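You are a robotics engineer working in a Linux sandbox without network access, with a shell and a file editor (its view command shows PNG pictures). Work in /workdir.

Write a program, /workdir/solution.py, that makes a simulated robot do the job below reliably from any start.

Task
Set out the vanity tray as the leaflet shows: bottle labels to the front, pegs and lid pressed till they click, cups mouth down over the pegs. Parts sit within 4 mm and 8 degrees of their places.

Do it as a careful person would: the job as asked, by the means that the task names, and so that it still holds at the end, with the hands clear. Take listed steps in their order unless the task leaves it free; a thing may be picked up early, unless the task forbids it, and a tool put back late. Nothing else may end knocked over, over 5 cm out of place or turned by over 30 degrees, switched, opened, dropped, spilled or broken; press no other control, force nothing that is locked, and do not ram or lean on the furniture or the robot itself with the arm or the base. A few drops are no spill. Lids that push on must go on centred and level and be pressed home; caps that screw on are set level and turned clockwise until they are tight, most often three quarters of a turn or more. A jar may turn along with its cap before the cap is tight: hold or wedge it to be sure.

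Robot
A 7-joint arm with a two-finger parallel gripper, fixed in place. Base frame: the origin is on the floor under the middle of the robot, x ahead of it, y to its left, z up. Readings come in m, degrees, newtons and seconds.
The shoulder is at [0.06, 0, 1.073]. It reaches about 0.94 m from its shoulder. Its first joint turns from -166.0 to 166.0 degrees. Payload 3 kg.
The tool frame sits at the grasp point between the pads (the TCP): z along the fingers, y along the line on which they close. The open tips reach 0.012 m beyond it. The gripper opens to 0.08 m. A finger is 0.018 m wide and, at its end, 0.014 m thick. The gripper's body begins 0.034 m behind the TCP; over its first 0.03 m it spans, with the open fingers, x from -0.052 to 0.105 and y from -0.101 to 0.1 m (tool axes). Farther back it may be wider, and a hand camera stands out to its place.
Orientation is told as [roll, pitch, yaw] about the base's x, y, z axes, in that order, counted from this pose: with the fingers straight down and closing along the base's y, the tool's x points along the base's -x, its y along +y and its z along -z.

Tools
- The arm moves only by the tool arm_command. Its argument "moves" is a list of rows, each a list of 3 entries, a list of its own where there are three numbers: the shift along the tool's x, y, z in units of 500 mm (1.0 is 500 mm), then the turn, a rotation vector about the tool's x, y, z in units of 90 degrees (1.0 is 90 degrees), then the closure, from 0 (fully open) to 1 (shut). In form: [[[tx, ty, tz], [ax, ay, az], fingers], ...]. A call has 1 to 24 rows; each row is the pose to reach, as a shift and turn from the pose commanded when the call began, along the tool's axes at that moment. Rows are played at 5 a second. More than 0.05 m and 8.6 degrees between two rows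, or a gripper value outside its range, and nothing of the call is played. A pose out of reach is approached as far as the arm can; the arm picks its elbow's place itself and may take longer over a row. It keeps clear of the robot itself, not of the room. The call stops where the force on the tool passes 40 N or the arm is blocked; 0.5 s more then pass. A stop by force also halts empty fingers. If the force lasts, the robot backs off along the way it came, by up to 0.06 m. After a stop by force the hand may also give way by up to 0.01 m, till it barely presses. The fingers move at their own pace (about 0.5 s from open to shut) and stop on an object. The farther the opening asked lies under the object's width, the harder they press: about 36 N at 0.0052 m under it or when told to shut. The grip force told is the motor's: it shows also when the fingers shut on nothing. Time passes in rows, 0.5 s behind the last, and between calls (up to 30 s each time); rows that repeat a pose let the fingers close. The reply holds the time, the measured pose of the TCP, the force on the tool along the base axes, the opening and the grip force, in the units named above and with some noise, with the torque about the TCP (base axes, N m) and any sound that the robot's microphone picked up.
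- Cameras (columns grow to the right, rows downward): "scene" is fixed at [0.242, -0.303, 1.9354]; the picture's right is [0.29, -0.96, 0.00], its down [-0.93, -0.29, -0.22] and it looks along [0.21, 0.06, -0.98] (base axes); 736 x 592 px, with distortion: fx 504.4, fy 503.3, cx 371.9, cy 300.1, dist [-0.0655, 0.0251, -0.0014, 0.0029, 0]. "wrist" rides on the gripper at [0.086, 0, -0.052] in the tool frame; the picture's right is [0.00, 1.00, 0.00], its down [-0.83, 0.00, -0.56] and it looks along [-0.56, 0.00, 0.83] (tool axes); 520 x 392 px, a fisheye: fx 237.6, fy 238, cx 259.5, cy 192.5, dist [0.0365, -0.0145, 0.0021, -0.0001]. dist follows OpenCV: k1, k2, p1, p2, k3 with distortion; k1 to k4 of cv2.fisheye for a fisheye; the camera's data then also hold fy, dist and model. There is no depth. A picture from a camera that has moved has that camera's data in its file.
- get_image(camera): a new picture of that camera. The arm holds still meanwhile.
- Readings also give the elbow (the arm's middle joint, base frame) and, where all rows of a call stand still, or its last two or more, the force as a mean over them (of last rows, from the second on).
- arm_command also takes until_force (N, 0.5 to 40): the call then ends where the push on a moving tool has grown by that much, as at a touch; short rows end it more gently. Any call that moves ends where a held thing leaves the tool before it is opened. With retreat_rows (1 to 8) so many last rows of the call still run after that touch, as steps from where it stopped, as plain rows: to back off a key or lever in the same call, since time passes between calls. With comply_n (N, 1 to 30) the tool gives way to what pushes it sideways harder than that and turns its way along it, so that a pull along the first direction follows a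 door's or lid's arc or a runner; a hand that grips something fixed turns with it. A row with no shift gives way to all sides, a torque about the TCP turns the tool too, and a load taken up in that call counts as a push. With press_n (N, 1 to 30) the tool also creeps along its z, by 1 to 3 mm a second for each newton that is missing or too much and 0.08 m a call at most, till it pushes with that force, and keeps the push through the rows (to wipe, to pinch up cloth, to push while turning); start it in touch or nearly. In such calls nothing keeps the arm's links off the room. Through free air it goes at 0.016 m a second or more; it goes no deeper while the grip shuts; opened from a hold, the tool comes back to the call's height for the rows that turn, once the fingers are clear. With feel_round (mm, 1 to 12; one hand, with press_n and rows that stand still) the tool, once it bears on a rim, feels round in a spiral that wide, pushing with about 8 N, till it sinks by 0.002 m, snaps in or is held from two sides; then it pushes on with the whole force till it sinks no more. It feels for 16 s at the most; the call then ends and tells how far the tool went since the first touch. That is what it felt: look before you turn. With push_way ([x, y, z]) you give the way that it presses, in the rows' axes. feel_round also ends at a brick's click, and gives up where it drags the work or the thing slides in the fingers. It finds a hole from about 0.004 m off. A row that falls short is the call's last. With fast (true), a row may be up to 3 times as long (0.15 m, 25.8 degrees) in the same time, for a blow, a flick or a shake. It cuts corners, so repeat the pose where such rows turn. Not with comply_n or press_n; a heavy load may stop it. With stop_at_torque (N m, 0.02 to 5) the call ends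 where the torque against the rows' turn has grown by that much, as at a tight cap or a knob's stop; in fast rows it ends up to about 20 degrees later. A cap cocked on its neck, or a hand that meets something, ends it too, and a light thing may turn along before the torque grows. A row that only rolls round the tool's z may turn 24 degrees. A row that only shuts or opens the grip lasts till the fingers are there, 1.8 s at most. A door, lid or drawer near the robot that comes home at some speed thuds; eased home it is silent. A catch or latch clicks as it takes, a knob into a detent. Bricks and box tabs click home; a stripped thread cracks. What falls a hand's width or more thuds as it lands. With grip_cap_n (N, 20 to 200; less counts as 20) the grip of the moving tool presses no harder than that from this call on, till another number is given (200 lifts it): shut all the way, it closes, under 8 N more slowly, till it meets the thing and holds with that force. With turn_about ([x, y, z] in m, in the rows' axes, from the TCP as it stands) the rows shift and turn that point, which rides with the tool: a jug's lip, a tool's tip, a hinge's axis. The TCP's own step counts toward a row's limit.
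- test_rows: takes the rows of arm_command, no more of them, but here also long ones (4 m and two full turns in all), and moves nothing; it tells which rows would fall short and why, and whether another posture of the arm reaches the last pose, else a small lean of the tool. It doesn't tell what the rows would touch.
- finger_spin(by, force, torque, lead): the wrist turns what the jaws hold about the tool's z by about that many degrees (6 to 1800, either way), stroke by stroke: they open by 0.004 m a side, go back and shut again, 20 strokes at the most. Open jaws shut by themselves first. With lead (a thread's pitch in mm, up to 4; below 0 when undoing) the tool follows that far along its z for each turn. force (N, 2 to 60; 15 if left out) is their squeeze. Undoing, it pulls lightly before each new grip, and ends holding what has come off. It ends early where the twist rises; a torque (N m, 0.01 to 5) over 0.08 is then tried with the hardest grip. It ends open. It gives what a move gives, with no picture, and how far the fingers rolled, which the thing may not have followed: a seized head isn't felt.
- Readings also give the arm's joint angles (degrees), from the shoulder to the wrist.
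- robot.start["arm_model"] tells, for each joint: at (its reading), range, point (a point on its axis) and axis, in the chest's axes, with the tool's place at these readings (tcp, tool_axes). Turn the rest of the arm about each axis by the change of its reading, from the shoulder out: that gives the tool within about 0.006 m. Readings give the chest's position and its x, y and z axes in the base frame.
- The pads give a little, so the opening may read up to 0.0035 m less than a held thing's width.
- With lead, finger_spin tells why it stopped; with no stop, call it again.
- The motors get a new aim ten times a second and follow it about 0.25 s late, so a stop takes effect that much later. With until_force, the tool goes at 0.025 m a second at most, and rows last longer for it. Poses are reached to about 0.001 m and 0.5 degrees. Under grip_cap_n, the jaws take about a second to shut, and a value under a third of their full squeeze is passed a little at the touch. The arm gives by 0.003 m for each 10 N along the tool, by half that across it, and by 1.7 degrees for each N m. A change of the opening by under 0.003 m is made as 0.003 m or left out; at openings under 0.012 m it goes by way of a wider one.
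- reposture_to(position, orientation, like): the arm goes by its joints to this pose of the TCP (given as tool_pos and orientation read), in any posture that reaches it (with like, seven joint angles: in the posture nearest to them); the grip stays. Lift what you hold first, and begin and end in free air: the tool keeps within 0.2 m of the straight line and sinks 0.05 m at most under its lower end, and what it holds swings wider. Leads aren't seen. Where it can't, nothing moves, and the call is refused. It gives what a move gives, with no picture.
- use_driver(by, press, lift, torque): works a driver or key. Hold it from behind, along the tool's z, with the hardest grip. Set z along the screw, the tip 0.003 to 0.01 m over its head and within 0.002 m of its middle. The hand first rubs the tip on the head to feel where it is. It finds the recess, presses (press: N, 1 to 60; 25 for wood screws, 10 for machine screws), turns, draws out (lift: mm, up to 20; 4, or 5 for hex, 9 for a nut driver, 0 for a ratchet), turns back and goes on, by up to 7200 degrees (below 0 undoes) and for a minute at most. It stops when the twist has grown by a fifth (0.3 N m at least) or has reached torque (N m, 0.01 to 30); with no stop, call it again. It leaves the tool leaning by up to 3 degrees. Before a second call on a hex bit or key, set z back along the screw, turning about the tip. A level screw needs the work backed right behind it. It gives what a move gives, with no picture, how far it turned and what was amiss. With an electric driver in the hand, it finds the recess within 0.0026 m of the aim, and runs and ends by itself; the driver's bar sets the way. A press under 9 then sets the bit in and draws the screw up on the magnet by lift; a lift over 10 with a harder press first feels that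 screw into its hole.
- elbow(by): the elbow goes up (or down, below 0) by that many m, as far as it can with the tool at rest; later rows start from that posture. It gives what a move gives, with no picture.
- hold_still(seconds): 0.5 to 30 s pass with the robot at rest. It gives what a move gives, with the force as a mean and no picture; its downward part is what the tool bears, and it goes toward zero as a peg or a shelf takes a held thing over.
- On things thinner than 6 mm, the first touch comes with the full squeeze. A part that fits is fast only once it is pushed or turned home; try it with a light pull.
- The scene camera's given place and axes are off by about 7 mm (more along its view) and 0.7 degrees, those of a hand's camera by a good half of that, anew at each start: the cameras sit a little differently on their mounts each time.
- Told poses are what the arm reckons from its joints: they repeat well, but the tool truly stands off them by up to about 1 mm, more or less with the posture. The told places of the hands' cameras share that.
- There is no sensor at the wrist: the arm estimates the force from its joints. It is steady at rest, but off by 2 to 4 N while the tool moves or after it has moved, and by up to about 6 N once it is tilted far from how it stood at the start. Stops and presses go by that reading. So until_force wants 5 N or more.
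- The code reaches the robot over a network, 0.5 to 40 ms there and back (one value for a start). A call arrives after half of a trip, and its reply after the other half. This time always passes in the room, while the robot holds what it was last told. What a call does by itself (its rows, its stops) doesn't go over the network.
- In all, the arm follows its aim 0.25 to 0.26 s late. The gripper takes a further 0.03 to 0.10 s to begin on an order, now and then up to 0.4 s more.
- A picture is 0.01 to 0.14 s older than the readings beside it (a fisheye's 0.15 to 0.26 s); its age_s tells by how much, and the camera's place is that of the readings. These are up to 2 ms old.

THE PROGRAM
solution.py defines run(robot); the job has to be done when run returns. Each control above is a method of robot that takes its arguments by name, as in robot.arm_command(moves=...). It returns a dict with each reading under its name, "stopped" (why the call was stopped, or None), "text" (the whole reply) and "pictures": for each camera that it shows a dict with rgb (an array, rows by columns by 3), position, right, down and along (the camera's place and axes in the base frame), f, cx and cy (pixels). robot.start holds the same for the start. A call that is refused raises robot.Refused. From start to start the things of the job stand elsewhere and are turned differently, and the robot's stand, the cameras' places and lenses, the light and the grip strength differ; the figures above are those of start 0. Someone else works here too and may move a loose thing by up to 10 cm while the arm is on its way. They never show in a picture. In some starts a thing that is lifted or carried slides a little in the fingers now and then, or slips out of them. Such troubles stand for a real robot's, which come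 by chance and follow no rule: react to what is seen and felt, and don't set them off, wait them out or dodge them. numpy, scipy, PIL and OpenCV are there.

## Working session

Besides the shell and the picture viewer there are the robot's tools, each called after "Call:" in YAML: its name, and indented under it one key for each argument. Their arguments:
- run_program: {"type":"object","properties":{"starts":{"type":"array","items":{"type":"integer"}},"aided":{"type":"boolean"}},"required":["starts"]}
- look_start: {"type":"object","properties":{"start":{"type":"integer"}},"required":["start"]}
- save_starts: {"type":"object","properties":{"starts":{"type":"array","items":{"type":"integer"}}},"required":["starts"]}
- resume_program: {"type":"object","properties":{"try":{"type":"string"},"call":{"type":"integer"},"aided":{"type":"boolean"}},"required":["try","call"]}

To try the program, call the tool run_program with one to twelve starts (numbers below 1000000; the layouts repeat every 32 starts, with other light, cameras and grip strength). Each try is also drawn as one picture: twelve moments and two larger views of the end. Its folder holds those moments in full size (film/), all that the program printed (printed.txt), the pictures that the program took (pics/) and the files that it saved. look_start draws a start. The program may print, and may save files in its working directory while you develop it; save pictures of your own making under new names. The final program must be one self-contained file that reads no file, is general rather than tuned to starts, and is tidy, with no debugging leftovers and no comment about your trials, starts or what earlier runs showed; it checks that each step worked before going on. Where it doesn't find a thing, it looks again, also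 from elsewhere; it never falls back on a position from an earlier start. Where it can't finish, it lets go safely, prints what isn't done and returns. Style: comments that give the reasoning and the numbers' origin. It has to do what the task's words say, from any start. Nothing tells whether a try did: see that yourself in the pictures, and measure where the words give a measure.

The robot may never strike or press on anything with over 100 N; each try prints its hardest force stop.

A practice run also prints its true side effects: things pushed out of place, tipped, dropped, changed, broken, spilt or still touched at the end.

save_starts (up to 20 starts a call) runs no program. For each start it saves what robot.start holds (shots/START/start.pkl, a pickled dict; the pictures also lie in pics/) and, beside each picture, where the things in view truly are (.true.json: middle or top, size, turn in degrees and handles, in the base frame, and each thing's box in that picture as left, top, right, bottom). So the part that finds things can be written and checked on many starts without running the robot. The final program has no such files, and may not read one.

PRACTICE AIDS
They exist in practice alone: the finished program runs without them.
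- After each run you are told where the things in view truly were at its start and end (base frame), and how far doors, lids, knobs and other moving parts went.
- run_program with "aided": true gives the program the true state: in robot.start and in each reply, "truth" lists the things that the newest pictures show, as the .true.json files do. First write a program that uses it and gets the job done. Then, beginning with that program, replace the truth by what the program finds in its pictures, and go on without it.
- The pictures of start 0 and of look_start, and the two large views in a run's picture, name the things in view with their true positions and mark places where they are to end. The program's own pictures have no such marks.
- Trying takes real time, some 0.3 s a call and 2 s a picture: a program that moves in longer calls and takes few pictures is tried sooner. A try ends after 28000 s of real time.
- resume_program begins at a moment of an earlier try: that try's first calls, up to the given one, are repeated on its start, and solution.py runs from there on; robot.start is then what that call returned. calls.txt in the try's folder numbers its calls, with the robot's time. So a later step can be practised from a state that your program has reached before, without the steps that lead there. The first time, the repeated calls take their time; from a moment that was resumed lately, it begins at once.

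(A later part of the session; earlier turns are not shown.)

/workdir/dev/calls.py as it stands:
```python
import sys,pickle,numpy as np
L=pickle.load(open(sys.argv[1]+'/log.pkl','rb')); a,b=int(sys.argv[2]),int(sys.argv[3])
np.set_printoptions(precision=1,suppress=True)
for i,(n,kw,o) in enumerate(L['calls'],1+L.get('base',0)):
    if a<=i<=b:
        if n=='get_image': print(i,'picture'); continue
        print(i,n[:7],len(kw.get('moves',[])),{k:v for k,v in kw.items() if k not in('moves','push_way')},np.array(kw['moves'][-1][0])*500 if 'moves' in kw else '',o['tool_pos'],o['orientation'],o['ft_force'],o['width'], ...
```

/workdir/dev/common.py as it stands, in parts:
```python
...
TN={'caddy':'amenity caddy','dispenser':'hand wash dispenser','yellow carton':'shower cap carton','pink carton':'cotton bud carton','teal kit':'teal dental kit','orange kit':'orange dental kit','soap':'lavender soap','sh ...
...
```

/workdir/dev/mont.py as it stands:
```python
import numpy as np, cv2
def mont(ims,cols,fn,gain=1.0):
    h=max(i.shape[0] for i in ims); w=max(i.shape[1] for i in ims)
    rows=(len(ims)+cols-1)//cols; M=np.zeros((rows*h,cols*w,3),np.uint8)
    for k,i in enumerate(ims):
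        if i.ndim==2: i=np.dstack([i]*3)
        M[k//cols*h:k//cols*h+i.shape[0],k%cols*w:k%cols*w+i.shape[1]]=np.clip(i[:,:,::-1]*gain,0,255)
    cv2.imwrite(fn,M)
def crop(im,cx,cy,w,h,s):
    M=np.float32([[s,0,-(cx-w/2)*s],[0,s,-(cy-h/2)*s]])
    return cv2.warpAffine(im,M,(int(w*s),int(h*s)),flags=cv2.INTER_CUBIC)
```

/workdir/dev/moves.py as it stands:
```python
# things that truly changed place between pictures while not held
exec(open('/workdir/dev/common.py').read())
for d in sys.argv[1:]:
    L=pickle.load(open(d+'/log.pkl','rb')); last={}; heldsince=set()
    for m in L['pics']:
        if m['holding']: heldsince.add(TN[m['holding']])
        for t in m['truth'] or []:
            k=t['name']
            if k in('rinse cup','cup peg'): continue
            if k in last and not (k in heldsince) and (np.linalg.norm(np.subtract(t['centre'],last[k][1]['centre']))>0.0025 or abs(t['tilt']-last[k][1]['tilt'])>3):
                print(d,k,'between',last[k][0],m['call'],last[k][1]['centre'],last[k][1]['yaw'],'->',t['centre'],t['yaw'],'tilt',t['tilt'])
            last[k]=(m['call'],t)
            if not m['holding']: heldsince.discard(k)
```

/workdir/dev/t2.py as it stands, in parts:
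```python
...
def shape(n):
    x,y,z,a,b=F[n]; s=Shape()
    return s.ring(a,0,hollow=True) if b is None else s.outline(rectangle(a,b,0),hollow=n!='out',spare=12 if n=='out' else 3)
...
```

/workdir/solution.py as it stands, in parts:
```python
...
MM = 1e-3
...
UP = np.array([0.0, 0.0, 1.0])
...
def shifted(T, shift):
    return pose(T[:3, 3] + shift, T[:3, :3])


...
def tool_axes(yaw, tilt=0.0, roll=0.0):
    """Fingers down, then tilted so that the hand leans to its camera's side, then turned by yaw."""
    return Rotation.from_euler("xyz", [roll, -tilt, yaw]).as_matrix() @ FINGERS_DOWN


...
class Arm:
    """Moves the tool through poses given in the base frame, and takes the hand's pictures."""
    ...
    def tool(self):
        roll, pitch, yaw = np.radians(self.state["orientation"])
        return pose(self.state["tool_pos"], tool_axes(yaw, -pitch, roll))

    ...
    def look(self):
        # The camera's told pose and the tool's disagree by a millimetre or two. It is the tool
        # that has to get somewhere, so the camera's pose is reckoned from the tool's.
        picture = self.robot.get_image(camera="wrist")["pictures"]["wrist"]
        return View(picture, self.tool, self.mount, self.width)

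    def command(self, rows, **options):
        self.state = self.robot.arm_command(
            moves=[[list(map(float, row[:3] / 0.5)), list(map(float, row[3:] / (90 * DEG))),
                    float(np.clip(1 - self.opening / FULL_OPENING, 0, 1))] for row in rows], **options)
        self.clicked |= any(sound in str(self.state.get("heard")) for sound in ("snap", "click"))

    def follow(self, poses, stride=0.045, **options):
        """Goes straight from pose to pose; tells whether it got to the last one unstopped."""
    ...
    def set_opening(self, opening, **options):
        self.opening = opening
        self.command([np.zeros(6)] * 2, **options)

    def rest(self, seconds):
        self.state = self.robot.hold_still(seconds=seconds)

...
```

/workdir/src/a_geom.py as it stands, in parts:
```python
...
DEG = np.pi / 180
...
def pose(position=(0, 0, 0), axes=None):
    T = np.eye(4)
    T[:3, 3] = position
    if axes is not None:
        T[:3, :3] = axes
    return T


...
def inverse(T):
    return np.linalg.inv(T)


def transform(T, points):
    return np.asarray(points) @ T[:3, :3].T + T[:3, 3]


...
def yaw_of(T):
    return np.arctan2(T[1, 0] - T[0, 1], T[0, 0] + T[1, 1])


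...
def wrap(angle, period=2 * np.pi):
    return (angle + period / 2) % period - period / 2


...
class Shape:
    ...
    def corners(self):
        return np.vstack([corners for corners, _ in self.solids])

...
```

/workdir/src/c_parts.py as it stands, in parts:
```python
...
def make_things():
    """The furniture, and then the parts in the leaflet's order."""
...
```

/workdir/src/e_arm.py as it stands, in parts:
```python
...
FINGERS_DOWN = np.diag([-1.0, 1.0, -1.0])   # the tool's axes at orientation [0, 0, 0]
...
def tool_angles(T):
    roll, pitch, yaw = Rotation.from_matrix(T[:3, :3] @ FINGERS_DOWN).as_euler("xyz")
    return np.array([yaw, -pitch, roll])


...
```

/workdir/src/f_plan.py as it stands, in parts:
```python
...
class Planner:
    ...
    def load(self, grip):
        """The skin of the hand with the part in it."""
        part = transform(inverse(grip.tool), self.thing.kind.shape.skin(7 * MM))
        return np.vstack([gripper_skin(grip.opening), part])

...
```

Call:
run_program:
  starts: [0,1]
  aided: true

```text
start 0: the program ran to its end; ended at 2018 s after 1186 calls; force stops 0; side effects: vt cup0 broken; picture: runs/013_start0/film.png
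truly, at the start (base frame, m): hand wash dispenser middle [0.822, -0.07, 0.835], turned 38.0 degrees; amenity caddy middle [0.399, 0.023, 0.771], turned 1.0 degrees; shower cap carton middle [0.369, 0.271, 0.79], turned -90.0 degrees; cotton bud carton middle [0.351, -0.246, 0.79], turned 107.0 degrees; teal dental kit middle [0.62, 0.16, 0.84], turned 0.0 degrees; comb carton middle [0.58, 0.16, 0.82], turned 0.0 degrees; orange dental kit middle [0.546, 0.16, 0.84], turned 0.0 degrees; welcome sign middle [0.383, 0.159, 0.785], turned 0.0 degrees; rinse cup middle [0.461, -0.554, 0.782], turned 105.0 degrees; rinse cup middle [0.647, -0.588, 0.782], turned -101.0 degrees; shampoo miniature middle [0.414, -0.238, 0.781], turned -107.0 degrees; conditioner miniature middle [0.308, -0.427, 0.781], turned 100.0 degrees; shower gel miniature middle [0.427, -0.67, 0.781], turned 20.0 degrees; body lotion miniature middle [0.403, -0.399, 0.781], turned -169.0 degrees; china soap dish middle [0.56, 0.312, 0.751], turned -91.0 degrees; lavender soap middle [0.324, -0.078, 0.75], turned 82.0 degrees
truly, at the end (base frame, m): hand wash dispenser middle [0.591, -0.074, 0.845], turned -89.0 degrees; amenity caddy middle [0.595, -0.176, 0.781], turned -90.0 degrees; shower cap carton middle [0.581, -0.153, 0.805], turned -89.0 degrees; cotton bud carton middle [0.582, -0.199, 0.805], turned 91.0 degrees; teal dental kit middle [0.607, -0.144, 0.85], turned -90.0 degrees; comb carton middle [0.607, -0.176, 0.83], turned -90.0 degrees; orange dental kit middle [0.607, -0.206, 0.85], turned -90.0 degrees; welcome sign middle [0.508, -0.395, 0.794], turned -88.0 degrees; rinse cup middle [0.554, -0.561, 0.768], turned -150.0 degrees; rinse cup middle [0.594, -0.343, 0.792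], turned -101.0 degrees; shampoo miniature middle [0.505, -0.165, 0.791], turned -91.0 degrees; conditioner miniature middle [0.504, -0.21, 0.791], turned -90.0 degrees; shower gel miniature middle [0.504, -0.256, 0.791], turned -90.0 degrees; body lotion miniature middle [0.504, -0.301, 0.791], turned -89.0 degrees; china soap dish middle [0.501, -0.084, 0.766], turned 89.0 degrees; lavender soap middle [0.324, -0.078, 0.75], turned 82.0 degrees
left peg: the arm did not get there (out of reach).
left peg: the arm did not get there (out of reach).
right peg: the arm did not get there (out of reach).
left cup: the fingers did not close on the left cup 0.0502 0.1.
left cup: the left cup is nowhere to be seen.
right cup: the right cup slipped out of the fingers.
right cup: the fingers did not close on the right cup 0.0499 0.2.
right cup: the fingers did not close on the right cup 0.0499 0.0.
right cup: the right cup slipped out of the fingers.
soap: there is no way to take it and set it in.
soap: there is no way to take it and set it in.
soap: there is no way to take it and set it in.
soap: there is no way to take it and set it in.
sign: the hand met something on its way down.
sign: the hand met something on its way down.
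sign: the hand met something on its way down.
sign: the hand met something on its way down.
soap: there is no way to take it and set it in.
soap: there is no way to take it and set it in.
soap: there is no way to take it and set it in.
soap: there is no way to take it and set it in.
sign: the hand met something on its way down.
sign: the hand met something on its way down.
sign: the hand met something on its way down.
sign: the hand met something on its way down.
Not done: ['right cup', 'soap', 'sign']

start 1: the program ran to its end; ended at 5570 s after 2936 calls; force stops 0; side effects: none; picture: runs/013_start1/film.png
truly, at the start (base frame, m): hand wash dispenser middle [0.344, 0.558, 0.835], turned -9.0 degrees; amenity caddy middle [0.27, 0.489, 0.771], turned -42.0 degrees; shower cap carton middle [0.132, 0.676, 0.79], turned 161.0 degrees; cotton bud carton middle [0.104, 0.593, 0.79], turned -55.0 degrees; teal dental kit middle [0.312, 0.711, 0.84], turned 47.0 degrees; comb carton middle [0.285, 0.682, 0.82], turned 47.0 degrees; orange dental kit middle [0.262, 0.657, 0.84], turned 47.0 degrees; welcome sign middle [0.153, 0.536, 0.785], turned 47.0 degrees; rinse cup middle [0.743, 0.099, 0.782], turned -3.0 degrees; rinse cup middle [0.797, 0.195, 0.782], turned -46.0 degrees; shampoo miniature middle [0.563, 0.097, 0.781], turned 45.0 degrees; conditioner miniature middle [0.412, 0.278, 0.781], turned -165.0 degrees; shower gel miniature middle [0.535, 0.187, 0.781], turned -167.0 degrees; body lotion miniature middle [0.313, 0.263, 0.781], turned -136.0 degrees; china soap dish middle [0.327, 0.368, 0.751], turned -27.0 degrees; lavender soap middle [0.511, 0.672, 0.75], turned -41.0 degrees
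truly, at the end (base frame, m): hand wash dispenser middle [0.471, 0.507, 0.845], turned -46.0 degrees; amenity caddy middle [0.543, 0.439, 0.781], turned -45.0 degrees; shower cap carton middle [0.517, 0.446, 0.805], turned 135.0 degrees; cotton bud carton middle [0.104, 0.593, 0.79], turned -55.0 degrees; teal dental kit middle [0.312, 0.711, 0.84], turned 47.0 degrees; comb carton middle [0.285, 0.682, 0.82], turned 47.0 degrees; orange dental kit middle [0.262, 0.657, 0.84], turned 47.0 degrees; welcome sign middle [0.153, 0.536, 0.785], turned 47.0 degrees; rinse cup middle [0.72, 0.262, 0.792], turned -46.0 degrees; rinse cup middle [0.662, 0.32, 0.792], turned -46.0 degrees; shampoo miniature middle [0.474, 0.382, 0.791], turned -45.0 degrees; conditioner miniature middle [0.506, 0.349, 0.791], turned -45.0 degrees; shower gel miniature middle [0.535, 0.187, 0.781], turned -167.0 degrees; body lotion miniature middle [0.569, 0.287, 0.791], turned -141.0 degrees; china soap dish middle [0.327, 0.368, 0.751], turned -27.0 degrees; lavender soap middle [0.511, 0.672, 0.75], turned -41.0 degrees
re to be seen.
shower gel: the right peg is nowhere to be seen.
shower gel: the right peg is nowhere to be seen.
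shower gel: the right peg is nowhere to be seen.
shower gel: the right peg is nowhere to be seen.
sign: the left peg is nowhere to be seen.
sign: the left peg is nowhere to be seen.
sign: the left peg is nowhere to be seen.
sign: the left peg is nowhere to be seen.
left peg: the right peg is nowhere to be seen.
right peg: the right peg is nowhere to be seen.
right peg: the right peg is nowhere to be seen.
right peg: the right peg is nowhere to be seen.
right peg: the right peg is nowhere to be seen.
left cup: the fingers did not close on the left cup 0.05 0.0.
left cup: the fingers did not close on the left cup 0.05 0.0.
left cup: the fingers did not close on the left cup 0.05 0.0.
right cup: the right peg is nowhere to be seen.
right cup: the right peg is nowhere to be seen.
right cup: the right peg is nowhere to be seen.
right cup: the right peg is nowhere to be seen.
pink carton: the left peg is nowhere to be seen.
pink carton: the left peg is nowhere to be seen.
pink carton: the left peg is nowhere to be seen.
pink carton: the left peg is nowhere to be seen.
orange kit: the left peg is nowhere to be seen.
orange kit: the left peg is nowhere to be seen.
orange kit: the left peg is nowhere to be seen.
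orange kit: the left peg is nowhere to be seen.
comb: there is no way to take it and set it in.
comb: there is no way to take it and set it in.
comb: there is no way to take it and set it in.
comb: there is no way to take it and set it in.
teal kit: the left peg is nowhere to be seen.
teal kit: the left peg is nowhere to be seen.
teal kit: the left peg is nowhere to be seen.
teal kit: the left peg is nowhere to be seen.
dish: the fingers did not close on the left cup 0.0503 0.1.
dish: the fingers did not close on the left cup 0.0503 0.0.
dish: the fingers did not close on the left cup 0.0503 0.0.
dish: the fingers did not close on the left cup 0.0503 0.1.
shower gel: the right peg is nowhere to be seen.
shower gel: the right peg is nowhere to be seen.
shower gel: the right peg is nowhere to be seen.
shower gel: the right peg is nowhere to be seen.
sign: the left peg is nowhere to be seen.
sign: the left peg is nowhere to be seen.
sign: the left peg is nowhere to be seen.
sign: the left peg is nowhere to be seen.
Not done: ['right peg', 'left cup', 'right cup', 'pink carton', 'orange kit', 'comb', 'teal kit', 'dish', 'soap', 'shower gel', 'sign']
```

```bash
cd /workdir; grep -n "" runs/013_start0/notes.txt | cut -c1-150 | sed -n 1,110p
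```

```text
1:left peg seat cost 0.2 w 16 [-15.  -0.] call 36
2:  hover 0.45 [-1.   0.6 -0. ] 0.0
3:  closed w15.1 f36.5 s0.61 n32 [1.2 0.8 0.2] [-0.   0.1  0. ]
4:  gauge 0.67 slid 0.83 [-1.2 -0.1  0.2] [-0.2 -0.7  0. ] 49
5:  host 0.82 [ 0.5 -0.4  0.2]
6:  lowered [0.5 0.5] [-0.2  1.1 -5.4] of 6.0 [0.1, -1.3, 2.5] 55
7:   HEARD snap call 56
8:  pressed True [-1.2  1.   0. ] [-3.9, 0.3, 21.8]
9:TROUBLE the arm did not get there (out of reach) 58
10:left peg seat cost 0.0 w 16 [ 0. -0.] call 60
11:  hover 0.71 [ 0.1 -0.3  0. ] 0.0
12:  closed w15.1 f35.8 s0.73 n28 [ 0.9 -1.   0.1] [0.1 0.1 0. ]
13:   HEARD pop call 69
14:  gauge 0.87 slid 0.85 [-1.2  0.2  0.7] [ 0.   0.5 -0. ] 73
15:  host 0.80 [0.3 0.2 0. ]
16:  lowered [-0.4 -0.7] [-0.1 -0.3 -5.5] of 6.0 [-0.6, -1.1, 1.0] 78
17:  pressed False [-1.3  2.1 -4.9] [-1.1, -0.7, 2.2]
18:  pressed False [-2.7  7.5 -3.6] [-4.6, -3.8, 26.0]
19:TROUBLE the arm did not get there (out of reach) 82
20:  gauge 0.27 slid 0.83 [-1.1 -0.1 -0.8] [ 0.4  9.3 -0. ] 87
21:   HEARD snap call 91
22:  lowered [-0.6 -0.1] [-0.2  0.5 -0.5] of 0 [-2.2, -1.8, 1.9] 92
23:  after 0.46 [ 0.5  0.2 -0. ] 0.3
24:right peg seat cost 0.8 w 16 [-90.  16.] call 97
25:   elbow [-11.  -2.  21.  -0. -19.   0.   7.] [-11.  -2.  21.  -0. -19.   0.   7.] [0.1 0. ]
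26:  hover 0.67 [ 0.6 -0.5 -0.2] -0.0
27:  closed w14.8 f36.3 s0.84 n32 [ 0.5 -1.   0.3] [0.1 0.  0. ]
28:   elbow [-27.  -5.  31.  -1. -29.   2.  17.] [-22.  -3.  25.  -1. -23.   2.  14.] [0.4 0.1]
29:  gauge 0.93 slid 0.94 [-1.   0.1  0.5] [ 0.   0.5 -0. ] 112
30:  host 0.74 [ 0.1 -0.1  0.5]
31:  lowered [ 0.1 -0.1] [-0.5  0.5 -3.9] of 6.0 [-2.5, -2.5, 1.7] 116
32:   HEARD snap call 117
33:  pressed True [-1.   1.1  0.8] [-6.2, -0.3, 21.6]
34:TROUBLE the arm did not get there (out of reach) 119
35:right peg seat cost 0.0 w 16 [ 0. -0.] call 121
36:  hover 0.55 [ 1.   0.7 -0. ] 0.0
37:  closed w15.1 f35.4 s0.67 n26 [0.6 0.1 0. ] [0.  0.1 0. ]
38:   HEARD pop call 130
39:  gauge 0.65 slid 0.85 [-0.8 -0.1  0.5] [ 0.3 -1.3  0. ] 134
40:  host 0.80 [ 0.1  0.4 -0.1]
41:  lowered [-0.1  0.3] [-0.4  0.6 -3.3] of 6.0 [-0.2, -0.2, 0.9] 139
42:   HEARD snap call 140
43:  pressed True [-0.9  2.3  0.7] [0.6, -2.8, 1.8]
44:  after 0.56 [ 0.8 -1.2  0. ] 0.7
45:left cup seat cost 0.8 w 56 [15. 16.] call 143
46:   elbow [-11.  -2.  21.   0. -19.  -0.   7.] [-11.  -2.  21.   0. -19.  -0.   7.] [0.2 0. ]
47:  hover 0.58 [ 0.1  0.6 -0.2] 0.0
48:   STOPPED stopped in row 2: the held thing left the tool; the commanded pose is  call 151
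49:TROUBLE the fingers did not close on the left cup 0.0502 0.1 151
50:left cup seat cost 0.8 w 56 [30. 16.] call 153
51:  hover 0.57 [-0.6 -0.2 -0.2] 0.0
52:   STOPPED stopped in row 2: the held thing left the tool; the commanded pose is  call 160
53:  closed w48.7 f4.2 s0.78 n108 [ 1.4 -0.8  0.3] [0.2 0.3 0. ]
54:   elbow [-22.  -2.  22.  -0. -16.   1.  11.] [-22.  -2.  22.  -0. -16.   1.  11.] [0.1 0.1]
55:  gauge 0.86 slid 0.89 [-0.   0.1 -0.1] [ 0. -0.  0.] 167
56:  host 0.94 [-1.   0.3  0.1]
57:  lowered [-0.2  0.3] [-0.5  0.   1.3] of 10.0 [-1.4, 0.2, 3.8] 169
58:  after 0.00 False False
59:   relocate left cup 0.23 [ 33.8 -94.1 -10.6]
60:   relocate left cup 0.21 [-113.2 -177.9  -10.6]
61:   relocate left cup 0.24 [-113.4 -177.9  -10.6]
62:found left cup 0.13
63:TROUBLE the left cup is nowhere to be seen 203
64:right cup seat cost 0.0 w 56 [ 0. -0.] call 205
65:  hover 0.64 [ 0.4  0.8 -0.1] 0.0
66:   STOPPED stopped in row 2: the held thing left the tool; the commanded pose is  call 212
67:  closed w48.1 f5.2 s0.65 n108 [ 0.2 -1.2  0.1] [0. 0. 0.]
68:   STOPPED stopped in row 4: the held thing left the tool; the commanded pose is  call 214
69:TROUBLE the right cup slipped out of the fingers 214
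70:   relocate right cup 0.61 [2.8 4.7 0.1]
71:right cup seat cost 0.0 w 56 [15. -0.] call 222
72:  hover 0.60 [ 1.8  1.  -0.1] 0.0
73:   STOPPED stopped in row 2: the held thing left the tool; the commanded pose is  call 229
74:TROUBLE the fingers did not close on the right cup 0.0499 0.2 229
75:right cup seat cost 0.0 w 56 [30. -0.] call 231
76:  hover 0.54 [-0.9  1.  -0.2] 0.0
77:   STOPPED stopped in row 2: the held thing left the tool; the commanded pose is  call 238
78:TROUBLE the fingers did not close on the right cup 0.0499 0.0 238
79:right cup seat cost 0.0 w 56 [45. -0.] call 240
80:  hover 0.50 [-0.7  0.3 -0.2] 0.0
81:   STOPPED stopped in row 2: the held thing left the tool; the commanded pose is  call 247
82:  closed w47.8 f4.3 s0.73 n107 [-0.3  0.9  0.2] [0.  0.2 0. ]
83:   HEARD crack call 249
84:   STOPPED stopped in row 5: the held thing left the tool; the commanded pose is  call 249
85:TROUBLE the right cup slipped out of the fingers 249
86:   relocate right cup 0.32 [ 18.  -79.2   0. ]
87:jar seat cost 2.7 w 48 [-165.  -32.] call 258
88:  hover 0.48 [-1.1  1.6 -0.1] 0.0
89:  closed w47.0 f36.4 s0.83 n91 [-1.  -0.5  0.2] [-0.1 -0.1  0. ]
90:   elbow [-44. -10.  42.  -6. -49.  15.  33.] False [0.5 0. ]
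91:  gauge 0.63 slid 0.70 [ 0.7 -0.   0.4] [ 0.2 -1.2  0.1] 272
92:  host 0.79 [-0.4 -0.2  0.1]
93:  lowered [-0.8  0.6] [-0.4 -0.1  0.4] of 10.0 [-1.8, -0.2, 1.3] 278
94:  after 0.41 [ 0.7 -0.  -0.1] 0.0
95:lid seat cost 0.0 w 16 [165.  -0.] call 281
96:  hover 0.58 [-0.8  0.3  0.2] 0.0
97:  closed w14.8 f36.1 s0.65 n47 [-0.5 -0.1 -0. ] [ 0. -0.  0.]
98:  gauge 0.74 slid 0.81 [ 0.6  0.1 -0.7] [-0.1 -2.2 -0. ] 294
99:  host 0.24 [-0.1 -0.4 -0. ]
100:  lowered [0.1 0.7] [-0.3  0.1  0.2] of 6.0 [-0.6, -0.1, 0.9] 299
101:   HEARD snap call 300
102:  pressed True [-0.7  0.2  2.1] [-1.1, -1.4, 2.6]
103:  after 0.50 [-0.3 -1.2 -0.1] 0.0
104:caddy seat cost 1.8 w 58 [  0. -24.] call 303
105:  hover 0.72 [0.2 0.5 0.3] 0.1
106:  alike 0.43 180
107:  closed w57.7 f35.8 s0.90 n200 [-0.1  1.6  0.4] [-0.1  0.   0. ]
108:  gauge 0.75 slid 0.75 [ 0.1 -0.  -0.1] [-0.2  0.1 -0.1] 316
109:  host 0.81 [ 0.9 -0.7 -0.1]
110:  lowered [-0.3 -0. ] [-0.5  0.3  0.1] of 10.0 [-1.5, 0.0, 3.9] 320
```

```bash
cd /workdir && python3 dev/calls.py runs/013_start0 54 58 | cut -c1-250;echo; python3 dev/calls.py runs/013_start0 78 82 | cut -c1-250; echo; python3 dev/calls.py runs/013_start0 150 152 | cut -c1-250;python3 dev/calls.py runs/013_start0 160 171 | cut -c1-250; echo; python3 dev/calls.py runs/013_start0 212 214 | cut -c1-250;  python3 dev/calls.py runs/013_start0 247 249 | cut -c1-250; python3 - <<'E'
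import pickle
L=pickle.load(open('/workdir/runs/013_start0/log.pkl','rb'))
for i in (58,151,214): print(L['calls'][i-1][2]['text'][:900],'\n')
E
```

```text
54 arm_com 4 {'until_force': 6} [ 1.  -0.4  9.6] [0.5947, -0.3425, 0.8033] [-0.3, 0.5, -104.8] [0.4, -2.9, 1.5] 0.0151 35.9 stopped in row 3: the force on the tool changed by as much a 
55 arm_com 4 {'until_force': 6} [ 0.8 -0.3  8.5] [0.5947, -0.3428, 0.8032] [-0.4, 0.7, -104.8] [0.1, -1.3, 2.5] 0.0151 35.8 stopped in row 3: the force on the tool changed by as much a 
56 arm_com 18 {'until_force': 22} [-0.2  0.1 16. ] [0.5955, -0.3428, 0.7978] [-0.2, 0.9, -104.8] [-3.9, 0.3, 21.8] 0.0151 36.1  snap
57 arm_com 2 {} [0. 0. 0.] [0.5954, -0.3427, 0.7978] [-0.2, 0.8, -104.8] [-0.8, -1.5, 0.4] 0.0281 0.1  
58 arm_com 5 {} [  0.5  -0.1 -37.7] [0.5945, -0.3413, 0.8246] [-0.5, 0.9, -104.8] [-0.2, 0.0, -0.4] 0.0281 0.0  

78 arm_com 4 {'until_force': 6} [-0.5 -0.3  8.5] [0.594, -0.3425, 0.8031] [0.2, -0.4, -90.2] [-0.6, -1.1, 1.0] 0.0151 35.3 stopped in row 3: the force on the tool changed by as much a 
79 arm_com 18 {'until_force': 22} [ 0.1 -0.1 16. ] [0.5952, -0.3448, 0.8025] [0.2, -0.5, -90.3] [-1.1, -0.7, 2.2] 0.0151 36.0 stopped in row 15: the force on the tool changed by as much  
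80 arm_com 18 {'until_force': 30} [ 0.1 -0.1 16. ] [0.5965, -0.3499, 0.8012] [0.3, -0.8, -90.4] [-4.6, -3.8, 26.0] 0.0154 35.6  
81 arm_com 2 {} [-0.1  0.  -6.5] [0.596, -0.3494, 0.8014] [0.5, -1.1, -90.4] [-0.9, -5.6, 12.8] 0.0151 35.8  
82 arm_com 4 {} [  5.4  -1.2 -52.9] [0.5941, -0.3393, 0.8458] [-0.6, 0.4, -90.3] [1.8, -2.8, -0.4] 0.0151 36.2  

150 arm_com 11 {'until_force': 8} [10.5 -0.8 35.8] [0.6457, -0.5873, 0.8203] [-0.4, -16.0, -75.1] [-0.8, -1.1, 0.7] 0.0702 0.0  
151 arm_com 2 {'grip_cap_n': 200} [0. 0. 0.] [0.6457, -0.5873, 0.8203] [-0.4, -16.0, -75.1] [-0.9, -1.0, 0.6] 0.0502 0.1 stopped in row 2: the held thing left the tool; the commande 
152 arm_com 2 {} [0. 0. 0.] [0.6457, -0.5873, 0.8203] [-0.4, -16.0, -75.1] [-0.9, -1.1, 0.7] 0.058 0.2  
160 arm_com 2 {'grip_cap_n': 200} [0. 0. 0.] [0.6455, -0.5872, 0.8195] [0.4, -16.1, -59.7] [-0.2, -2.0, 1.5] 0.0487 4.2 stopped in row 2: the held thing left the tool; the commande 
161 picture
162 arm_com 13 {} [ 198.9   79.6 -167.3] [0.5934, -0.342, 0.9258] [0.6, -16.3, -59.7] [-1.9, -1.3, -0.1] 0.0484 3.2  
163 elbow 0 {'by': 0.3}  [0.5935, -0.3421, 0.9258] [0.6, -16.4, -59.7] [-1.9, -1.4, -0.1] 0.0484 3.3  
164 arm_com 2 {} [-0.1 -0.4  0.2] [0.5925, -0.3424, 0.9258] [0.6, -16.4, -60.2] [-1.9, -1.9, 0.4] 0.0484 3.8  
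165 picture
166 arm_com 3 {} [ 5.8  0.4 21.4] [0.5936, -0.3429, 0.9034] [0.6, -16.4, -59.7] [-1.7, -1.4, 0.7] 0.0484 3.0  
167 picture
168 arm_com 7 {} [18.  -1.2 56.6] [0.5926, -0.3424, 0.8445] [0.6, -16.4, -59.7] [-2.0, -1.4, -0.2] 0.0484 3.4  
169 arm_com 6 {'until_force': 6} [ 5.3 -0.2 16.6] [0.5927, -0.3421, 0.8288] [0.7, -16.5, -59.7] [-1.4, 0.2, 3.8] 0.0484 2.9  
170 arm_com 2 {} [0. 0. 0.] [0.5921, -0.3418, 0.8269] [0.4, -16.4, -59.6] [-0.5, -1.1, 1.6] 0.0702 0.0  
171 arm_com 5 {} [-11.6   0.3 -39.4] [0.5926, -0.3415, 0.868] [0.4, -16.4, -59.6] [-1.1, -2.2, 0.2] 0.0702 0.1  

212 arm_com 2 {'grip_cap_n': 200} [0. 0. 0.] [0.4608, -0.5527, 0.8175] [0.0, 0.1, -90.2] [-0.7, -0.1, 0.3] 0.0481 5.2 stopped in row 2: the held thing left the tool; the commande 
213 picture
214 arm_com 12 {} [ 131.4  132.4 -106.3] [0.5039, -0.5174, 0.864] [0.0, 0.1, -90.2] [-0.2, -0.5, -0.3] 0.0484 0.1 stopped in row 4: the held thing left the tool; the commande 
247 arm_com 2 {'grip_cap_n': 200} [0. 0. 0.] [0.5072, -0.5125, 0.8171] [-0.2, -0.4, 45.2] [-1.1, -2.3, -0.1] 0.0478 4.3 stopped in row 2: the held thing left the tool; the commande 
248 picture
249 arm_com 11 {} [-124.4   -0.6 -105.9] [0.5367, -0.4863, 0.9066] [-0.2, -0.4, 50.0] [-0.8, -1.8, 1.7] 0.0478 0.0 stopped in row 5: the held thing left the tool; the commande crack
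clock: 115.5
tool_pos: [0.5945, -0.3413, 0.8246]
orientation: [-0.5, 0.9, -104.8]
ft_force: [-0.2, 0.0, -0.4]
moment: [-0.04, 0.02, 0.17]
width: 0.0281
gripper_force: 0.0
joint angles: [-21.8, 35.5, -11.4, 107.1, 11.7, 39.3, 64.5]
elbow: [0.285, -0.108, 1.283]
joints allow a turn about the tool's z of: [80.0, -310.0]
chest position: [0.0001, -0.0001, 1.0729]
chest axes: [[1.0, 0.0, 0.0], [0.0, 1.0, 0.0], [0.0, 0.0, 1.0]] 

clock: 242.4
tool_pos: [0.6457, -0.5873, 0.8203]
orientation: [-0.4, -16.0, -75.1]
ft_force: [-0.9, -1.0, 0.6]
mean force: [-0.86, -1.04, 0.66]
moment: [-0.12, 0.01, 0.36]
width: 0.0502
gripper_force: 0.1
joint angles: [-33.4, 68.3, -19.1, 53.5, 11.0, 46.8, 29.7]
elbow: [0.314, -0.2002, 1.1182]
joints allow a turn about the tool's z of: [100.0, -260.0]
chest position: [0.0001, 0.0, 1.0729]
chest axes: [[1.0, 0.0, 0.0], [0.0, 1.0, 0.0], [0.0, 0.0, 1.0]]
stopped in row 2: the held thing left the tool; the commanded pose is now the measured one 

clock: 345.2
tool_pos: [0.5039, -0.5174, 0.864]
orientation: [0.0, 0.1, -90.2]
ft_force: [-0.2, -0.5, -0.3]
moment: [-0.08, 0.14, 0.09]
width: 0.0484
gripper_force: 0.1
joint angles: [-46.6, 37.5, -3.2, 95.7, 2.8, 46.9, 39.2]
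elbow: [0.234, -0.1902, 1.2739]
joints allow a turn about the tool's z of: [100.0, -280.0]
chest position: [0.0001, 0.0, 1.0729]
chest axes: [[1.0, 0.0, 0.0], [0.0, 1.0, 0.0], [0.0, 0.0, 1.0]]
stopped in row 4: the held thing left the tool; the commanded pose is now the measured one 
```

```bash
cd /workdir && grep -n "" runs/013_start0/notes.txt | cut -c1-120 | sed -n 111,260p | grep -v "elbow\|closed"
```

```text
111:  after 0.53 [ 0.5 -0.2  0.5] 0.3
112:yellow carton seat cost 0.4 w 16 [180.  -8.] call 323
114:  hover 0.88 [-1.   1.5 -0. ] -0.2
116:  gauge 0.87 slid 0.92 [-0.9  0.2  2. ] [0.1 0.8 0.2] 339
117:  host 0.63 [-1.3  0.  -0.2]
118:  lowered [ 0.4 -0.1] [ 0.3 -0.8  0.7] of 57.0 [-2.5, 2.1, 5.5] 343
119:  after 0.96 [-0.6 -0.7 -0. ] 0.1
120:pink carton seat cost 1.2 w 16 [180.  16.] call 346
121:  hover 0.68 [-0.3  0.2 -0. ] -0.2
123:  gauge 0.89 slid 0.93 [ 0.3  0.1 -0.1] [0.  0.5 0.1] 359
124:  host 0.44 [ 0.1 -0.7 -0.2]
125:  lowered [0.3 0.5] [ -0.3   0.6 -57.1] of 57.0 [-0.1, -0.9, 1.2] 364
126:  gauge 0.85 slid 0.91 [0.2 0.  0. ] [-0.2  0.6  0.1] 369
127:  host 0.47 [ 0.3  1.  -0.1]
128:  lowered [ 0.3 -0.3] [-0.4 -0.5 -0.4] of 57.0 [-1.5, -0.2, 0.7] 374
129:  after 0.93 [-0.2 -0.   0. ] 0.3
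130:orange kit seat cost 0.0 w 17 [ 0. -0.] call 377
131:  hover 0.87 [ 0.1  0.3 -0. ] 0.2
133:  gauge 0.90 slid 0.90 [-0.4  0.   0.2] [-0.1  0.2  0.1] 390
134:  host 0.13 [ 0.9 -0.2 -0. ]
135:  lowered [0.3 0.1] [ 0.4 -0.9  0.4] of 57.0 [-2.9, -1.2, 3.2] 392
136:  after 0.76 [-0.1  0.4 -0. ] 0.2
137:comb seat cost 4.3 w 13 [ 0. 24.] call 395
138:  hover 0.68 [0.2 0.1 0.1] -3.2
140:  gauge 0.70 slid 0.76 [ 2.3 -0.2  5.7] [ 0.   1.6 -0.1] 408
141:  host 0.06 [-0.   0.2 -0. ]
142:  lowered [-0.2 -0.2] [ -0.5   0.2 -11.5] of 57.0 [-0.5, -0.4, 1.8] 412
143:  gauge 0.54 slid 0.74 [ 2.1 -0.1  5.9] [ 0.4  1.6 -0.2] 417
144:  host 0.06 [-0.2  0.8 -0. ]
145:  lowered [-0.4  0.5] [-0.4  1.2 -4.9] of 57.0 [-0.4, -1.8, 1.0] 422
146:  after 0.45 [ 0.5 -0.4  0.1] 5.2
147:teal kit seat cost 0.0 w 17 [ 0. -0.] call 425
148:  hover 0.81 [0.6 0.2 0. ] -0.4
150:  gauge 0.83 slid 0.93 [-0.7 -0.   0.3] [0.1 0.6 0. ] 438
151:  host 0.08 [-1.1 -1.   0. ]
152:  lowered [ 0.6 -0.5] [  0.3  -0.2 -56.7] of 57.0 [0.2, -1.3, -0.6] 443
153:  gauge 0.78 slid 0.90 [-0.9  0.   0.3] [0.4 0.6 0.1] 448
154:  host 0.12 [0.6 0.3 0. ]
155:  lowered [-0.1 -0.3] [0.2 0.2 0.7] of 57.0 [-0.6, -1.6, 3.8] 451
156:  after 0.80 [-0.3  0.5 -0. ] 0.4
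157:dispenser seat cost 0.3 w 23.4 [-90.  -0.] call 454
158:  hover 0.40 [-0.4  0.6  0. ] 1.2
159:  alike 0.41 58
162:  gauge 0.52 slid 0.59 [-0.4 -0.3  0.2] [-0.3 -0.1  0.8] 469
163:  host 0.91 [0.5 0.8 0.1]
164:  lowered [-0.4  0.1] [-0.5 -0.1 -0.1] of 10.0 [0.3, -1.2, -2.9] 473
165:  after 0.24 [-0.1  0.3 -0. ] 0.8
166:dish seat cost 0.6 w 9 [-90.   8.] call 476
168:  hover 0.47 [-1.2 -0.1  0.3] 0.6
171:  gauge 0.26 slid 0.98 [-1.7 -0.4  2.9] [ 1.5  2.7 -1.9] 492
172:  host 0.94 [-0.9  0.7  0.2]
173:  lowered [-0.3 -0. ] [-0.4  0.6 -7.8] of 10.0 [-0.1, -0.5, 0.1] 495
174:  gauge 0.87 slid 0.95 [-0.2 -0.  -0.5] [ 0.1  0.7 -0.1] 500
175:  host 0.90 [-0.4  0.2  0.1]
176:  lowered [0.2 0.5] [-0.7 -0.1 -7.6] of 10.0 [-0.2, -0.9, -1.9] 505
177:  lowered [0.4 0.1] [-0.7  0.2 -6. ] of 10.0 [0.6, 0.3, -0.2] 509
178:  lowered [0.2 0.5] [-0.6  0.5 -2.5] of 10.0 [0.2, -1.1, -2.4] 516
179:  after 0.21 [-0.3  0.2 -0. ] 0.8
180:TROUBLE there is no way to take it and set it in 519
181:TROUBLE there is no way to take it and set it in 521
182:TROUBLE there is no way to take it and set it in 523
183:TROUBLE there is no way to take it and set it in 525
184:shampoo seat cost 0.7 w 20 [105.  -0.] call 527
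186:  hover 0.61 [ 0.7  0.7 -0. ] 0.0
188:  gauge 0.73 slid 0.87 [ 2.2  0.2 -1.9] [ 0.3 -0.7 -0. ] 541
189:  label 0
190:  host 0.84 [-0.3 -0.6  0.1]
191:  lowered [-0.1  0.4] [-0.4 -0.4 -1.1] of 10.0 [-0.9, -0.5, 1.3] 546
192:  after 0.69 [0.3 0.8 0.1] 0.0
193:conditioner seat cost 2.5 w 20 [90. -0.] call 549
195:  hover 0.74 [-0.  1.  0.] 0.0
196:conditioner seat cost 2.5 w 20 [90. -0.] call 554
198:  hover 0.59 [-0.6  0.1  0.1] 0.0
199:conditioner seat cost 2.5 w 20 [90. -0.] call 559
201:  hover 0.60 [ 1.8 -0.3  0.1] 0.0
202:conditioner seat cost 2.8 w 20 [90. -8.] call 565
204:  hover 0.50 [-2.1 -1.   0. ] 0.0
206:  gauge 0.91 slid 0.94 [ 2.2  0.1 -0.7] [ 0.2 -1.   0. ] 580
207:  label 2
208:  host 0.88 [ 0.2  0.1 -0.1]
209:  lowered [ 0.1 -0.3] [-0.9  0.3  0.8] of 10.0 [-1.3, -0.5, 5.2] 583
210:  after 0.76 [-0.1 -0.1  0.1] 0.0
211:shower gel seat cost 2.5 w 20 [90. -0.] call 586
212:   review right cup 0.17 at 0.30 588
213:  hover 0.62 [-0.4  0.5 -0. ] 0.0
216:  gauge 0.71 slid 0.75 [ 0.2  0.1 -0.3] [-0.   0.1 -0. ] 600
217:  label -6
218:  host 0.90 [ 0.1 -0.1 -0.2]
219:  lowered [-0.6 -0.4] [-0.6  0.5  0.8] of 10.0 [0.3, -0.7, 5.6] 604
220:  after 0.50 [ 0.1 -0.7  0. ] 0.0
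221:body lotion seat cost 2.5 w 20 [90. -0.] call 607
223:  hover 0.77 [ 0.8  0.1 -0.1] 0.0
225:  gauge 0.40 slid 0.82 [2.  0.3 0.4] [-0.3 -0.5 -0. ] 621
226:  label 10
227:  host 0.79 [-0.1 -0.3 -0.1]
228:  lowered [ 0.3 -0. ] [ 0.4 -0.2 -1.5] of 10.0 [-0.4, -1.4, 1.5] 626
229:  after 0.47 [-0. -0.  0.] 0.0
230:sign seat cost 1.5 w 3 [180.  24.] call 629
231:  hover 0.66 [0.9 1.2 0. ] -0.2
234:  gauge 0.67 slid 0.89 [1.9 0.6 5.6] [-0.5 -8.  -0.9] 645
235:  host 0.82 [ 0.5 -0.8  0.1]
236:  lowered [-0.3  0.4] [ 0.2 -0.3  0.7] of 10.0 [-1.5, 0.2, 3.1] 650
237:  after 0.17 [0.3 0.5 0. ] 9.9
238:sign seat cost 0.0 w 3 [180.  -0.] call 655
240:  hover 0.13 [3.8 4.4 0. ] -1.4
241:   relocate tray 0.79 [-0.   1.2 -0.7]
242:   relocate sign 0.29 [ 0.5  0.1 -0. ]
243:sign seat cost 0.0 w 3 [ 0. -0.] call 672
245:  hover 0.35 [ 0.3 -0.3  0. ] 3.6
246:TROUBLE the hand met something on its way down 682
247:sign seat cost 0.0 w 3 [180.  -0.] call 684
248:  hover 0.16 [-0.4  0.2 -0. ] -1.9
249:   relocate tray 0.80 [ 0.  -1.3 -0.1]
250:   relocate sign 0.42 [-0.6 -1.1 -0. ]
251:sign seat cost 0.0 w 3 [180.  -0.] call 700
252:  hover 0.18 [-1.5  0.7 -0. ] 0.6
253:   relocate tray 0.80 [-0.2  1.1  0.1]
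254:   relocate sign 0.37 [0.7 0.8 0. ]
255:sign seat cost 0.0 w 3 [180.  -0.] call 715
256:  hover 0.20 [-1.8  0.9 -0. ] 1.1
257:TROUBLE the hand met something on its way down 722
258:sign seat cost 0.3 w 3 [0. 8.] call 724
260:  hover 0.18 [-0.9 -1.1 -0. ] -0.8
```

```bash
cd /workdir && cat > dev/slides.py <<'E'
# per carry: how the true centre moved in the tool frame since the picture after closing (mm), true tilt, and my belief's error
exec(open('/workdir/dev/common.py').read())
np.set_printoptions(precision=0,suppress=True)
W=make_things(); lim=float(os.environ.get('LIM',2))
for d in sys.argv[1:]:
    L=pickle.load(open(d+'/log.pkl','rb')); P=L['pics']; first=None
    for i,m in enumerate(P):
        n=m['holding']
        if not n: first=None; continue
        c=W[n].kind.shape.corners(); mid=(c.min(0)+c.max(0))/2
        ts=[t for t in m['truth'] or [] if t['name']==TN[n]]
        if not ts: continue
        bel=transform(m['tool']@m['held'],mid); t=min(ts,key=lambda t:np.linalg.norm(bel-t['centre']))
        loc=transform(inverse(m['tool']),np.array(t['centre']))
        yw=t['yaw']-yaw_of(m['tool']@pose(axes=FINGERS_DOWN))/DEG
        if first is None: first=loc; y0=yw; last=loc; continue
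        if np.linalg.norm(loc-last)*1000>lim or t['tilt']>2: print(d[5:],n,m['call'],'moved',(loc-first)*1000,'tilt',t['tilt'],'dyaw %.0f'%wrap(yw-y0,360),'hand tilt %.0f'%(tool_angles(m['tool'])[1]/DEG))
        last=loc
E
python3 dev/slides.py runs/013_start0 runs/013_start1 runs/011_start0; python3 dev/moves.py runs/013_start0 runs/013_start1 | cut -c1-170
for r in 009 010; do grep -n -i "cap_n\|crack\|left the tool" runs/${r}_start0/calls.txt | cut -c1-260 | head -8; done; python3 - <<'E'
import pickle
for r in ('009','010'):
    L=pickle.load(open(f'/workdir/runs/{r}_start0/log.pkl','rb'))
    for i,(n,kw,o) in enumerate(L['calls'],1):
        if 'grip_cap_n' in kw or o.get('heard'): print(r,i,kw.get('grip_cap_n'),kw['moves'][-1][2],o['width'],o['gripper_force'],o.get('heard'),o['stopped'])
E
```

```text
013_start0 comb 406 moved [ 4. -1. 12.] tilt 1 dyaw -1 hand tilt 24
013_start0 dish 490 moved [ 1. -1.  2.] tilt 3 dyaw -0 hand tilt 8
013_start0 dish 492 moved [ 1. -1.  2.] tilt 4 dyaw 1 hand tilt 8
013_start0 body lotion 619 moved [-0.  0.  2.] tilt 0 dyaw 1 hand tilt -0
011_start0 left cup 82 moved [-148.    2.  126.] tilt 0 dyaw 0 hand tilt 16
011_start0 left cup 84 moved [-170.    2.   66.] tilt 0 dyaw 0 hand tilt 13
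011_start0 yellow carton 171 moved [-1.  0.  1.] tilt 3 dyaw 1 hand tilt -5
011_start0 dish 277 moved [-1. -0.  2.] tilt 3 dyaw -1 hand tilt 8
runs/013_start0 welcome sign between 678 687 [0.502, -0.396, 0.795] -90.0 -> [0.507, -0.396, 0.794] -89.0 tilt 15
009 49 None 1.0 0.0151 35.5 snap stopped in row 3: it sank and bears again, or is held from two sides; the commanded pose is now the measured one
009 71 None 1.0 0.0333 28.8 crack None
010 41 200 1.0 0.0151 36.1 None None
010 53 None 1.0 0.0151 35.9 snap stopped in row 3: it sank and bears again, or is held from two sides; the commanded pose is now the measured one
010 60 200 1.0 0.0148 35.8 None None
010 76 20 0.35 0.0508 3.6 None stopped in row 2: the held thing left the tool; the commanded pose is now the measured one
```

```bash
cd /workdir && cat > dev/probe.sh <<'E'
#!/bin/bash
cd /workdir; cat src/[a-g]_*.py > solution.py; echo "_n=lambda:0" >> solution.py; cat $1 >> solution.py
E
chmod +x dev/probe.sh; cat > tmp/p_cup.py <<'E'
def run(robot):
    np.set_printoptions(precision=1,suppress=True)
    arm=Arm(robot); tr=robot.start["truth"]
    tr=tr['things'] if isinstance(tr,dict) and 'things' in tr else tr
    if isinstance(tr,dict): tr=sum([(v['things'] if isinstance(v,dict) else v) for v in tr.values()],[])
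    cups=[]
    for t in tr:
        if t['name']=='rinse cup' and not any(np.linalg.norm(np.subtract(t['centre'],c))<0.01 for c in cups): cups.append(t['centre']); print(t['size'])
    def log(w): s=arm.state; print(w,round(s['clock'],1),round(s['width']*1000,1),s['gripper_force'],s['ft_force'][2],round(s['tool_pos'][2]*1000,1),(s['stopped'] or '')[17:45],s.get('heard',''))
    for k,c in enumerate(cups):
        T=pose([c[0],c[1],0.74+0.078],tool_axes(-np.pi/2,0))
        arm.opening=0.07
        arm.follow([shifted(arm.tool,(1.0-arm.tool[2,3])*UP),shifted(T,0.18*UP),shifted(T,0.05*UP)]); arm.follow([T],stride=0.01)
        if k==0:
            for w in (60,56,53,50,47,44):
                arm.set_opening(w*MM); log(f'ask {w}')
                for _ in range(2): arm.rest(1); log('   rest')
                arm.command([np.zeros(6)]*3); log('   same')
            arm.follow([shifted(T,0.02*UP)],stride=0.005); log('lift'); arm.look()
            arm.follow([shifted(T,0.02*UP+[0.05,0,0]),shifted(T,0.02*UP)]); log('shake')
            arm.follow([T],stride=0.005); log('down')
        else:
            arm.set_opening(0,grip_cap_n=20); log('cap20')
            for _ in range(2): arm.rest(1); log('   rest')
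            arm.command([np.zeros(6)]*3); log('   same')
            arm.follow([shifted(T,0.02*UP)],stride=0.005); log('lift'); arm.look()
            arm.rest(10); log('   rest')
            arm.follow([T],stride=0.005); log('down')
        arm.set_opening(0.07); log('open'); arm.follow([shifted(T,0.05*UP)],stride=0.02); arm.look()
E
dev/probe.sh tmp/p_cup.py
```

```text
(no output)
```

Call:
run_program:
  starts: [0]
  aided: true

```text
start 0: the program ran to its end; ended at 71 s after 46 calls; force stops 0; side effects: vt cup0 broken; picture: runs/014_start0/film.png
truly, at the start (base frame, m): hand wash dispenser middle [0.822, -0.07, 0.835], turned 38.0 degrees; amenity caddy middle [0.399, 0.023, 0.771], turned 1.0 degrees; shower cap carton middle [0.369, 0.271, 0.79], turned -90.0 degrees; cotton bud carton middle [0.351, -0.246, 0.79], turned 107.0 degrees; teal dental kit middle [0.62, 0.16, 0.84], turned 0.0 degrees; comb carton middle [0.58, 0.16, 0.82], turned 0.0 degrees; orange dental kit middle [0.546, 0.16, 0.84], turned 0.0 degrees; welcome sign middle [0.383, 0.159, 0.785], turned 0.0 degrees; rinse cup middle [0.461, -0.554, 0.782], turned 105.0 degrees; rinse cup middle [0.647, -0.588, 0.782], turned -101.0 degrees; shampoo miniature middle [0.414, -0.238, 0.781], turned -107.0 degrees; conditioner miniature middle [0.308, -0.427, 0.781], turned 100.0 degrees; shower gel miniature middle [0.427, -0.67, 0.781], turned 20.0 degrees; body lotion miniature middle [0.403, -0.399, 0.781], turned -169.0 degrees; china soap dish middle [0.56, 0.312, 0.751], turned -91.0 degrees; lavender soap middle [0.324, -0.078, 0.75], turned 82.0 degrees
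truly, at the end (base frame, m): hand wash dispenser middle [0.822, -0.07, 0.835], turned 38.0 degrees; amenity caddy middle [0.399, 0.023, 0.771], turned 1.0 degrees; shower cap carton middle [0.369, 0.271, 0.79], turned -90.0 degrees; teal dental kit middle [0.62, 0.16, 0.84], turned 0.0 degrees; comb carton middle [0.58, 0.16, 0.82], turned 0.0 degrees; orange dental kit middle [0.546, 0.16, 0.84], turned 0.0 degrees; welcome sign middle [0.383, 0.159, 0.785], turned 0.0 degrees; rinse cup middle [0.461, -0.554, 0.782], turned 105.0 degrees; rinse cup middle [0.647, -0.588, 0.782], turned -101.0 degrees; conditioner miniature middle [0.308, -0.427, 0.781], turned 100.0 degrees; shower gel miniature middle [0.427, -0.67, 0.781], turned 20.0 degrees; body lotion miniature middle [0.403, -0.399, 0.781], turned -169.0 degrees; china soap dish middle [0.56, 0.312, 0.751], turned -91.0 degrees; lavender soap middle [0.324, -0.078, 0.75], turned 82.0 degrees; cotton pad jar middle [0.49, -0.753, 0.768], turned 97.0 degrees; cup peg middle [0.492, -0.664, 0.785], turned -93.0 degrees
[0.07, 0.07, 0.085]
[0.07, 0.07, 0.085]
ask 60 7.2 60.0 0.1 -0.5 817.8  
   rest 8.7 60.0 0.0 -0.5 817.8  
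   rest 10.2 60.0 0.0 -0.5 817.8  
   same 11.3 60.0 0.1 -0.5 817.8  
ask 56 12.5 56.0 0.6 -0.4 817.8  
   rest 14.0 56.0 0.2 -0.5 817.8  
   rest 15.5 56.0 0.4 -0.6 817.8  
   same 16.6 56.0 0.7 -0.5 817.8  
ask 53 17.4 53.1 0.1 -0.5 818.0  the held thing left the too 
   rest 18.9 53.1 1.7 -0.5 818.0  
   rest 20.4 52.8 1.0 -0.5 818.0  
   same 21.6 52.8 1.7 -0.5 818.0  
ask 50 22.5 50.2 0.1 -0.4 818.0  the held thing left the too 
   rest 24.0 49.9 0.3 -0.4 818.1  
   rest 25.5 50.5 1.3 -0.3 818.2  
   same 26.6 49.3 2.8 -0.5 818.2  
ask 47 27.5 42.3 16.6 -0.5 818.2  the held thing left the too crack
   rest 29.0 46.7 3.2 -0.6 818.2  
   rest 30.5 46.7 2.9 -0.5 818.2  
   same 31.6 46.7 3.2 -0.6 818.2  
ask 44 32.6 44.1 0.0 -0.5 818.2  the held thing left the too 
   rest 34.2 44.1 2.2 -0.4 818.3  
   rest 35.7 44.4 2.5 -0.5 818.3  
   same 36.8 44.4 2.7 -0.5 818.3  
lift 38.3 44.4 2.6 0.1 838.2  
shake 39.9 44.4 2.4 -0.9 837.9  
down 41.4 44.1 2.5 1.3 818.5  
open 42.5 70.2 0.1 -0.2 817.5  
cap20 51.5 0.0 0.0 0.1 941.2  
   rest 53.0 0.0 0.0 0.1 941.2  
   rest 54.5 0.0 0.0 0.1 941.2  
   same 55.6 0.0 0.0 0.1 941.2  
lift 56.9 0.0 0.1 0.8 926.8  
   rest 67.5 0.0 0.0 0.8 926.9  
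down 68.8 0.0 0.0 0.8 912.3  
open 70.1 70.5 0.0 -0.4 912.3
```

```bash
cd /workdir && python3 - <<'E'
s=open('tmp/p_cup.py').read()
s=s[:s.index('    for k,c in enumerate(cups):')]+'''    for k,c in enumerate(cups):
      for rep,(w,tips) in enumerate([(54.5,50),(55.5,50),(54,48)] if k==0 else [(53,66),(53,60),(55,50)]):
        T=pose([c[0],c[1],0.74+0.012+tips*MM],tool_axes(0.8 if k else -0.8,0))
        arm.opening=0.07
        if rep==0: arm.follow([shifted(arm.tool,(1.0-arm.tool[2,3])*UP),shifted(T,0.2*UP),shifted(T,0.06*UP)])
        if k==0:
            arm.follow([shifted(T,(80-tips)*MM*UP)],stride=0.01)
            arm.set_opening(w*MM); log(f'ask {w}')
            arm.follow([T],stride=0.004,until_force=15); log('wedge')
        else:
            arm.follow([T],stride=0.01)
            arm.set_opening((w+(66-tips)*0.2*(tips>50))*MM); log(f'ask {w} at {tips}'); 
        arm.rest(1.5); log('   rest')
        arm.follow([shifted(T,0.03*UP)]); log('lift'); v=arm.look()
        print('     cup z',[t['centre'] for t in robot.get_image(camera='wrist')['truth'] if t['name']=='rinse cup' and np.linalg.norm(np.subtract(t['centre'],c)[:2])<0.03])
        for i in range(3):
            arm.follow([shifted(T,0.13*UP),shifted(T,0.13*UP+[-0.15,0,0]),shifted(T,0.13*UP),shifted(T,0.03*UP)]); log('shake')
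        arm.follow([shifted(T,0.13*UP)]);arm.follow([shifted(T,0.03*UP)])
        print('     cup z',[t['centre'] for t in robot.get_image(camera='wrist')['truth'] if t['name']=='rinse cup' and np.linalg.norm(np.subtract(t['centre'],c)[:2])<0.03])
        arm.follow([T],stride=0.005); log('down')
        arm.set_opening(0.07); arm.follow([shifted(T,0.06*UP)],stride=0.02)
'''
open('tmp/p_cup2.py','w').write(s)
E
dev/probe.sh tmp/p_cup2.py
```

```text
(no output)
```

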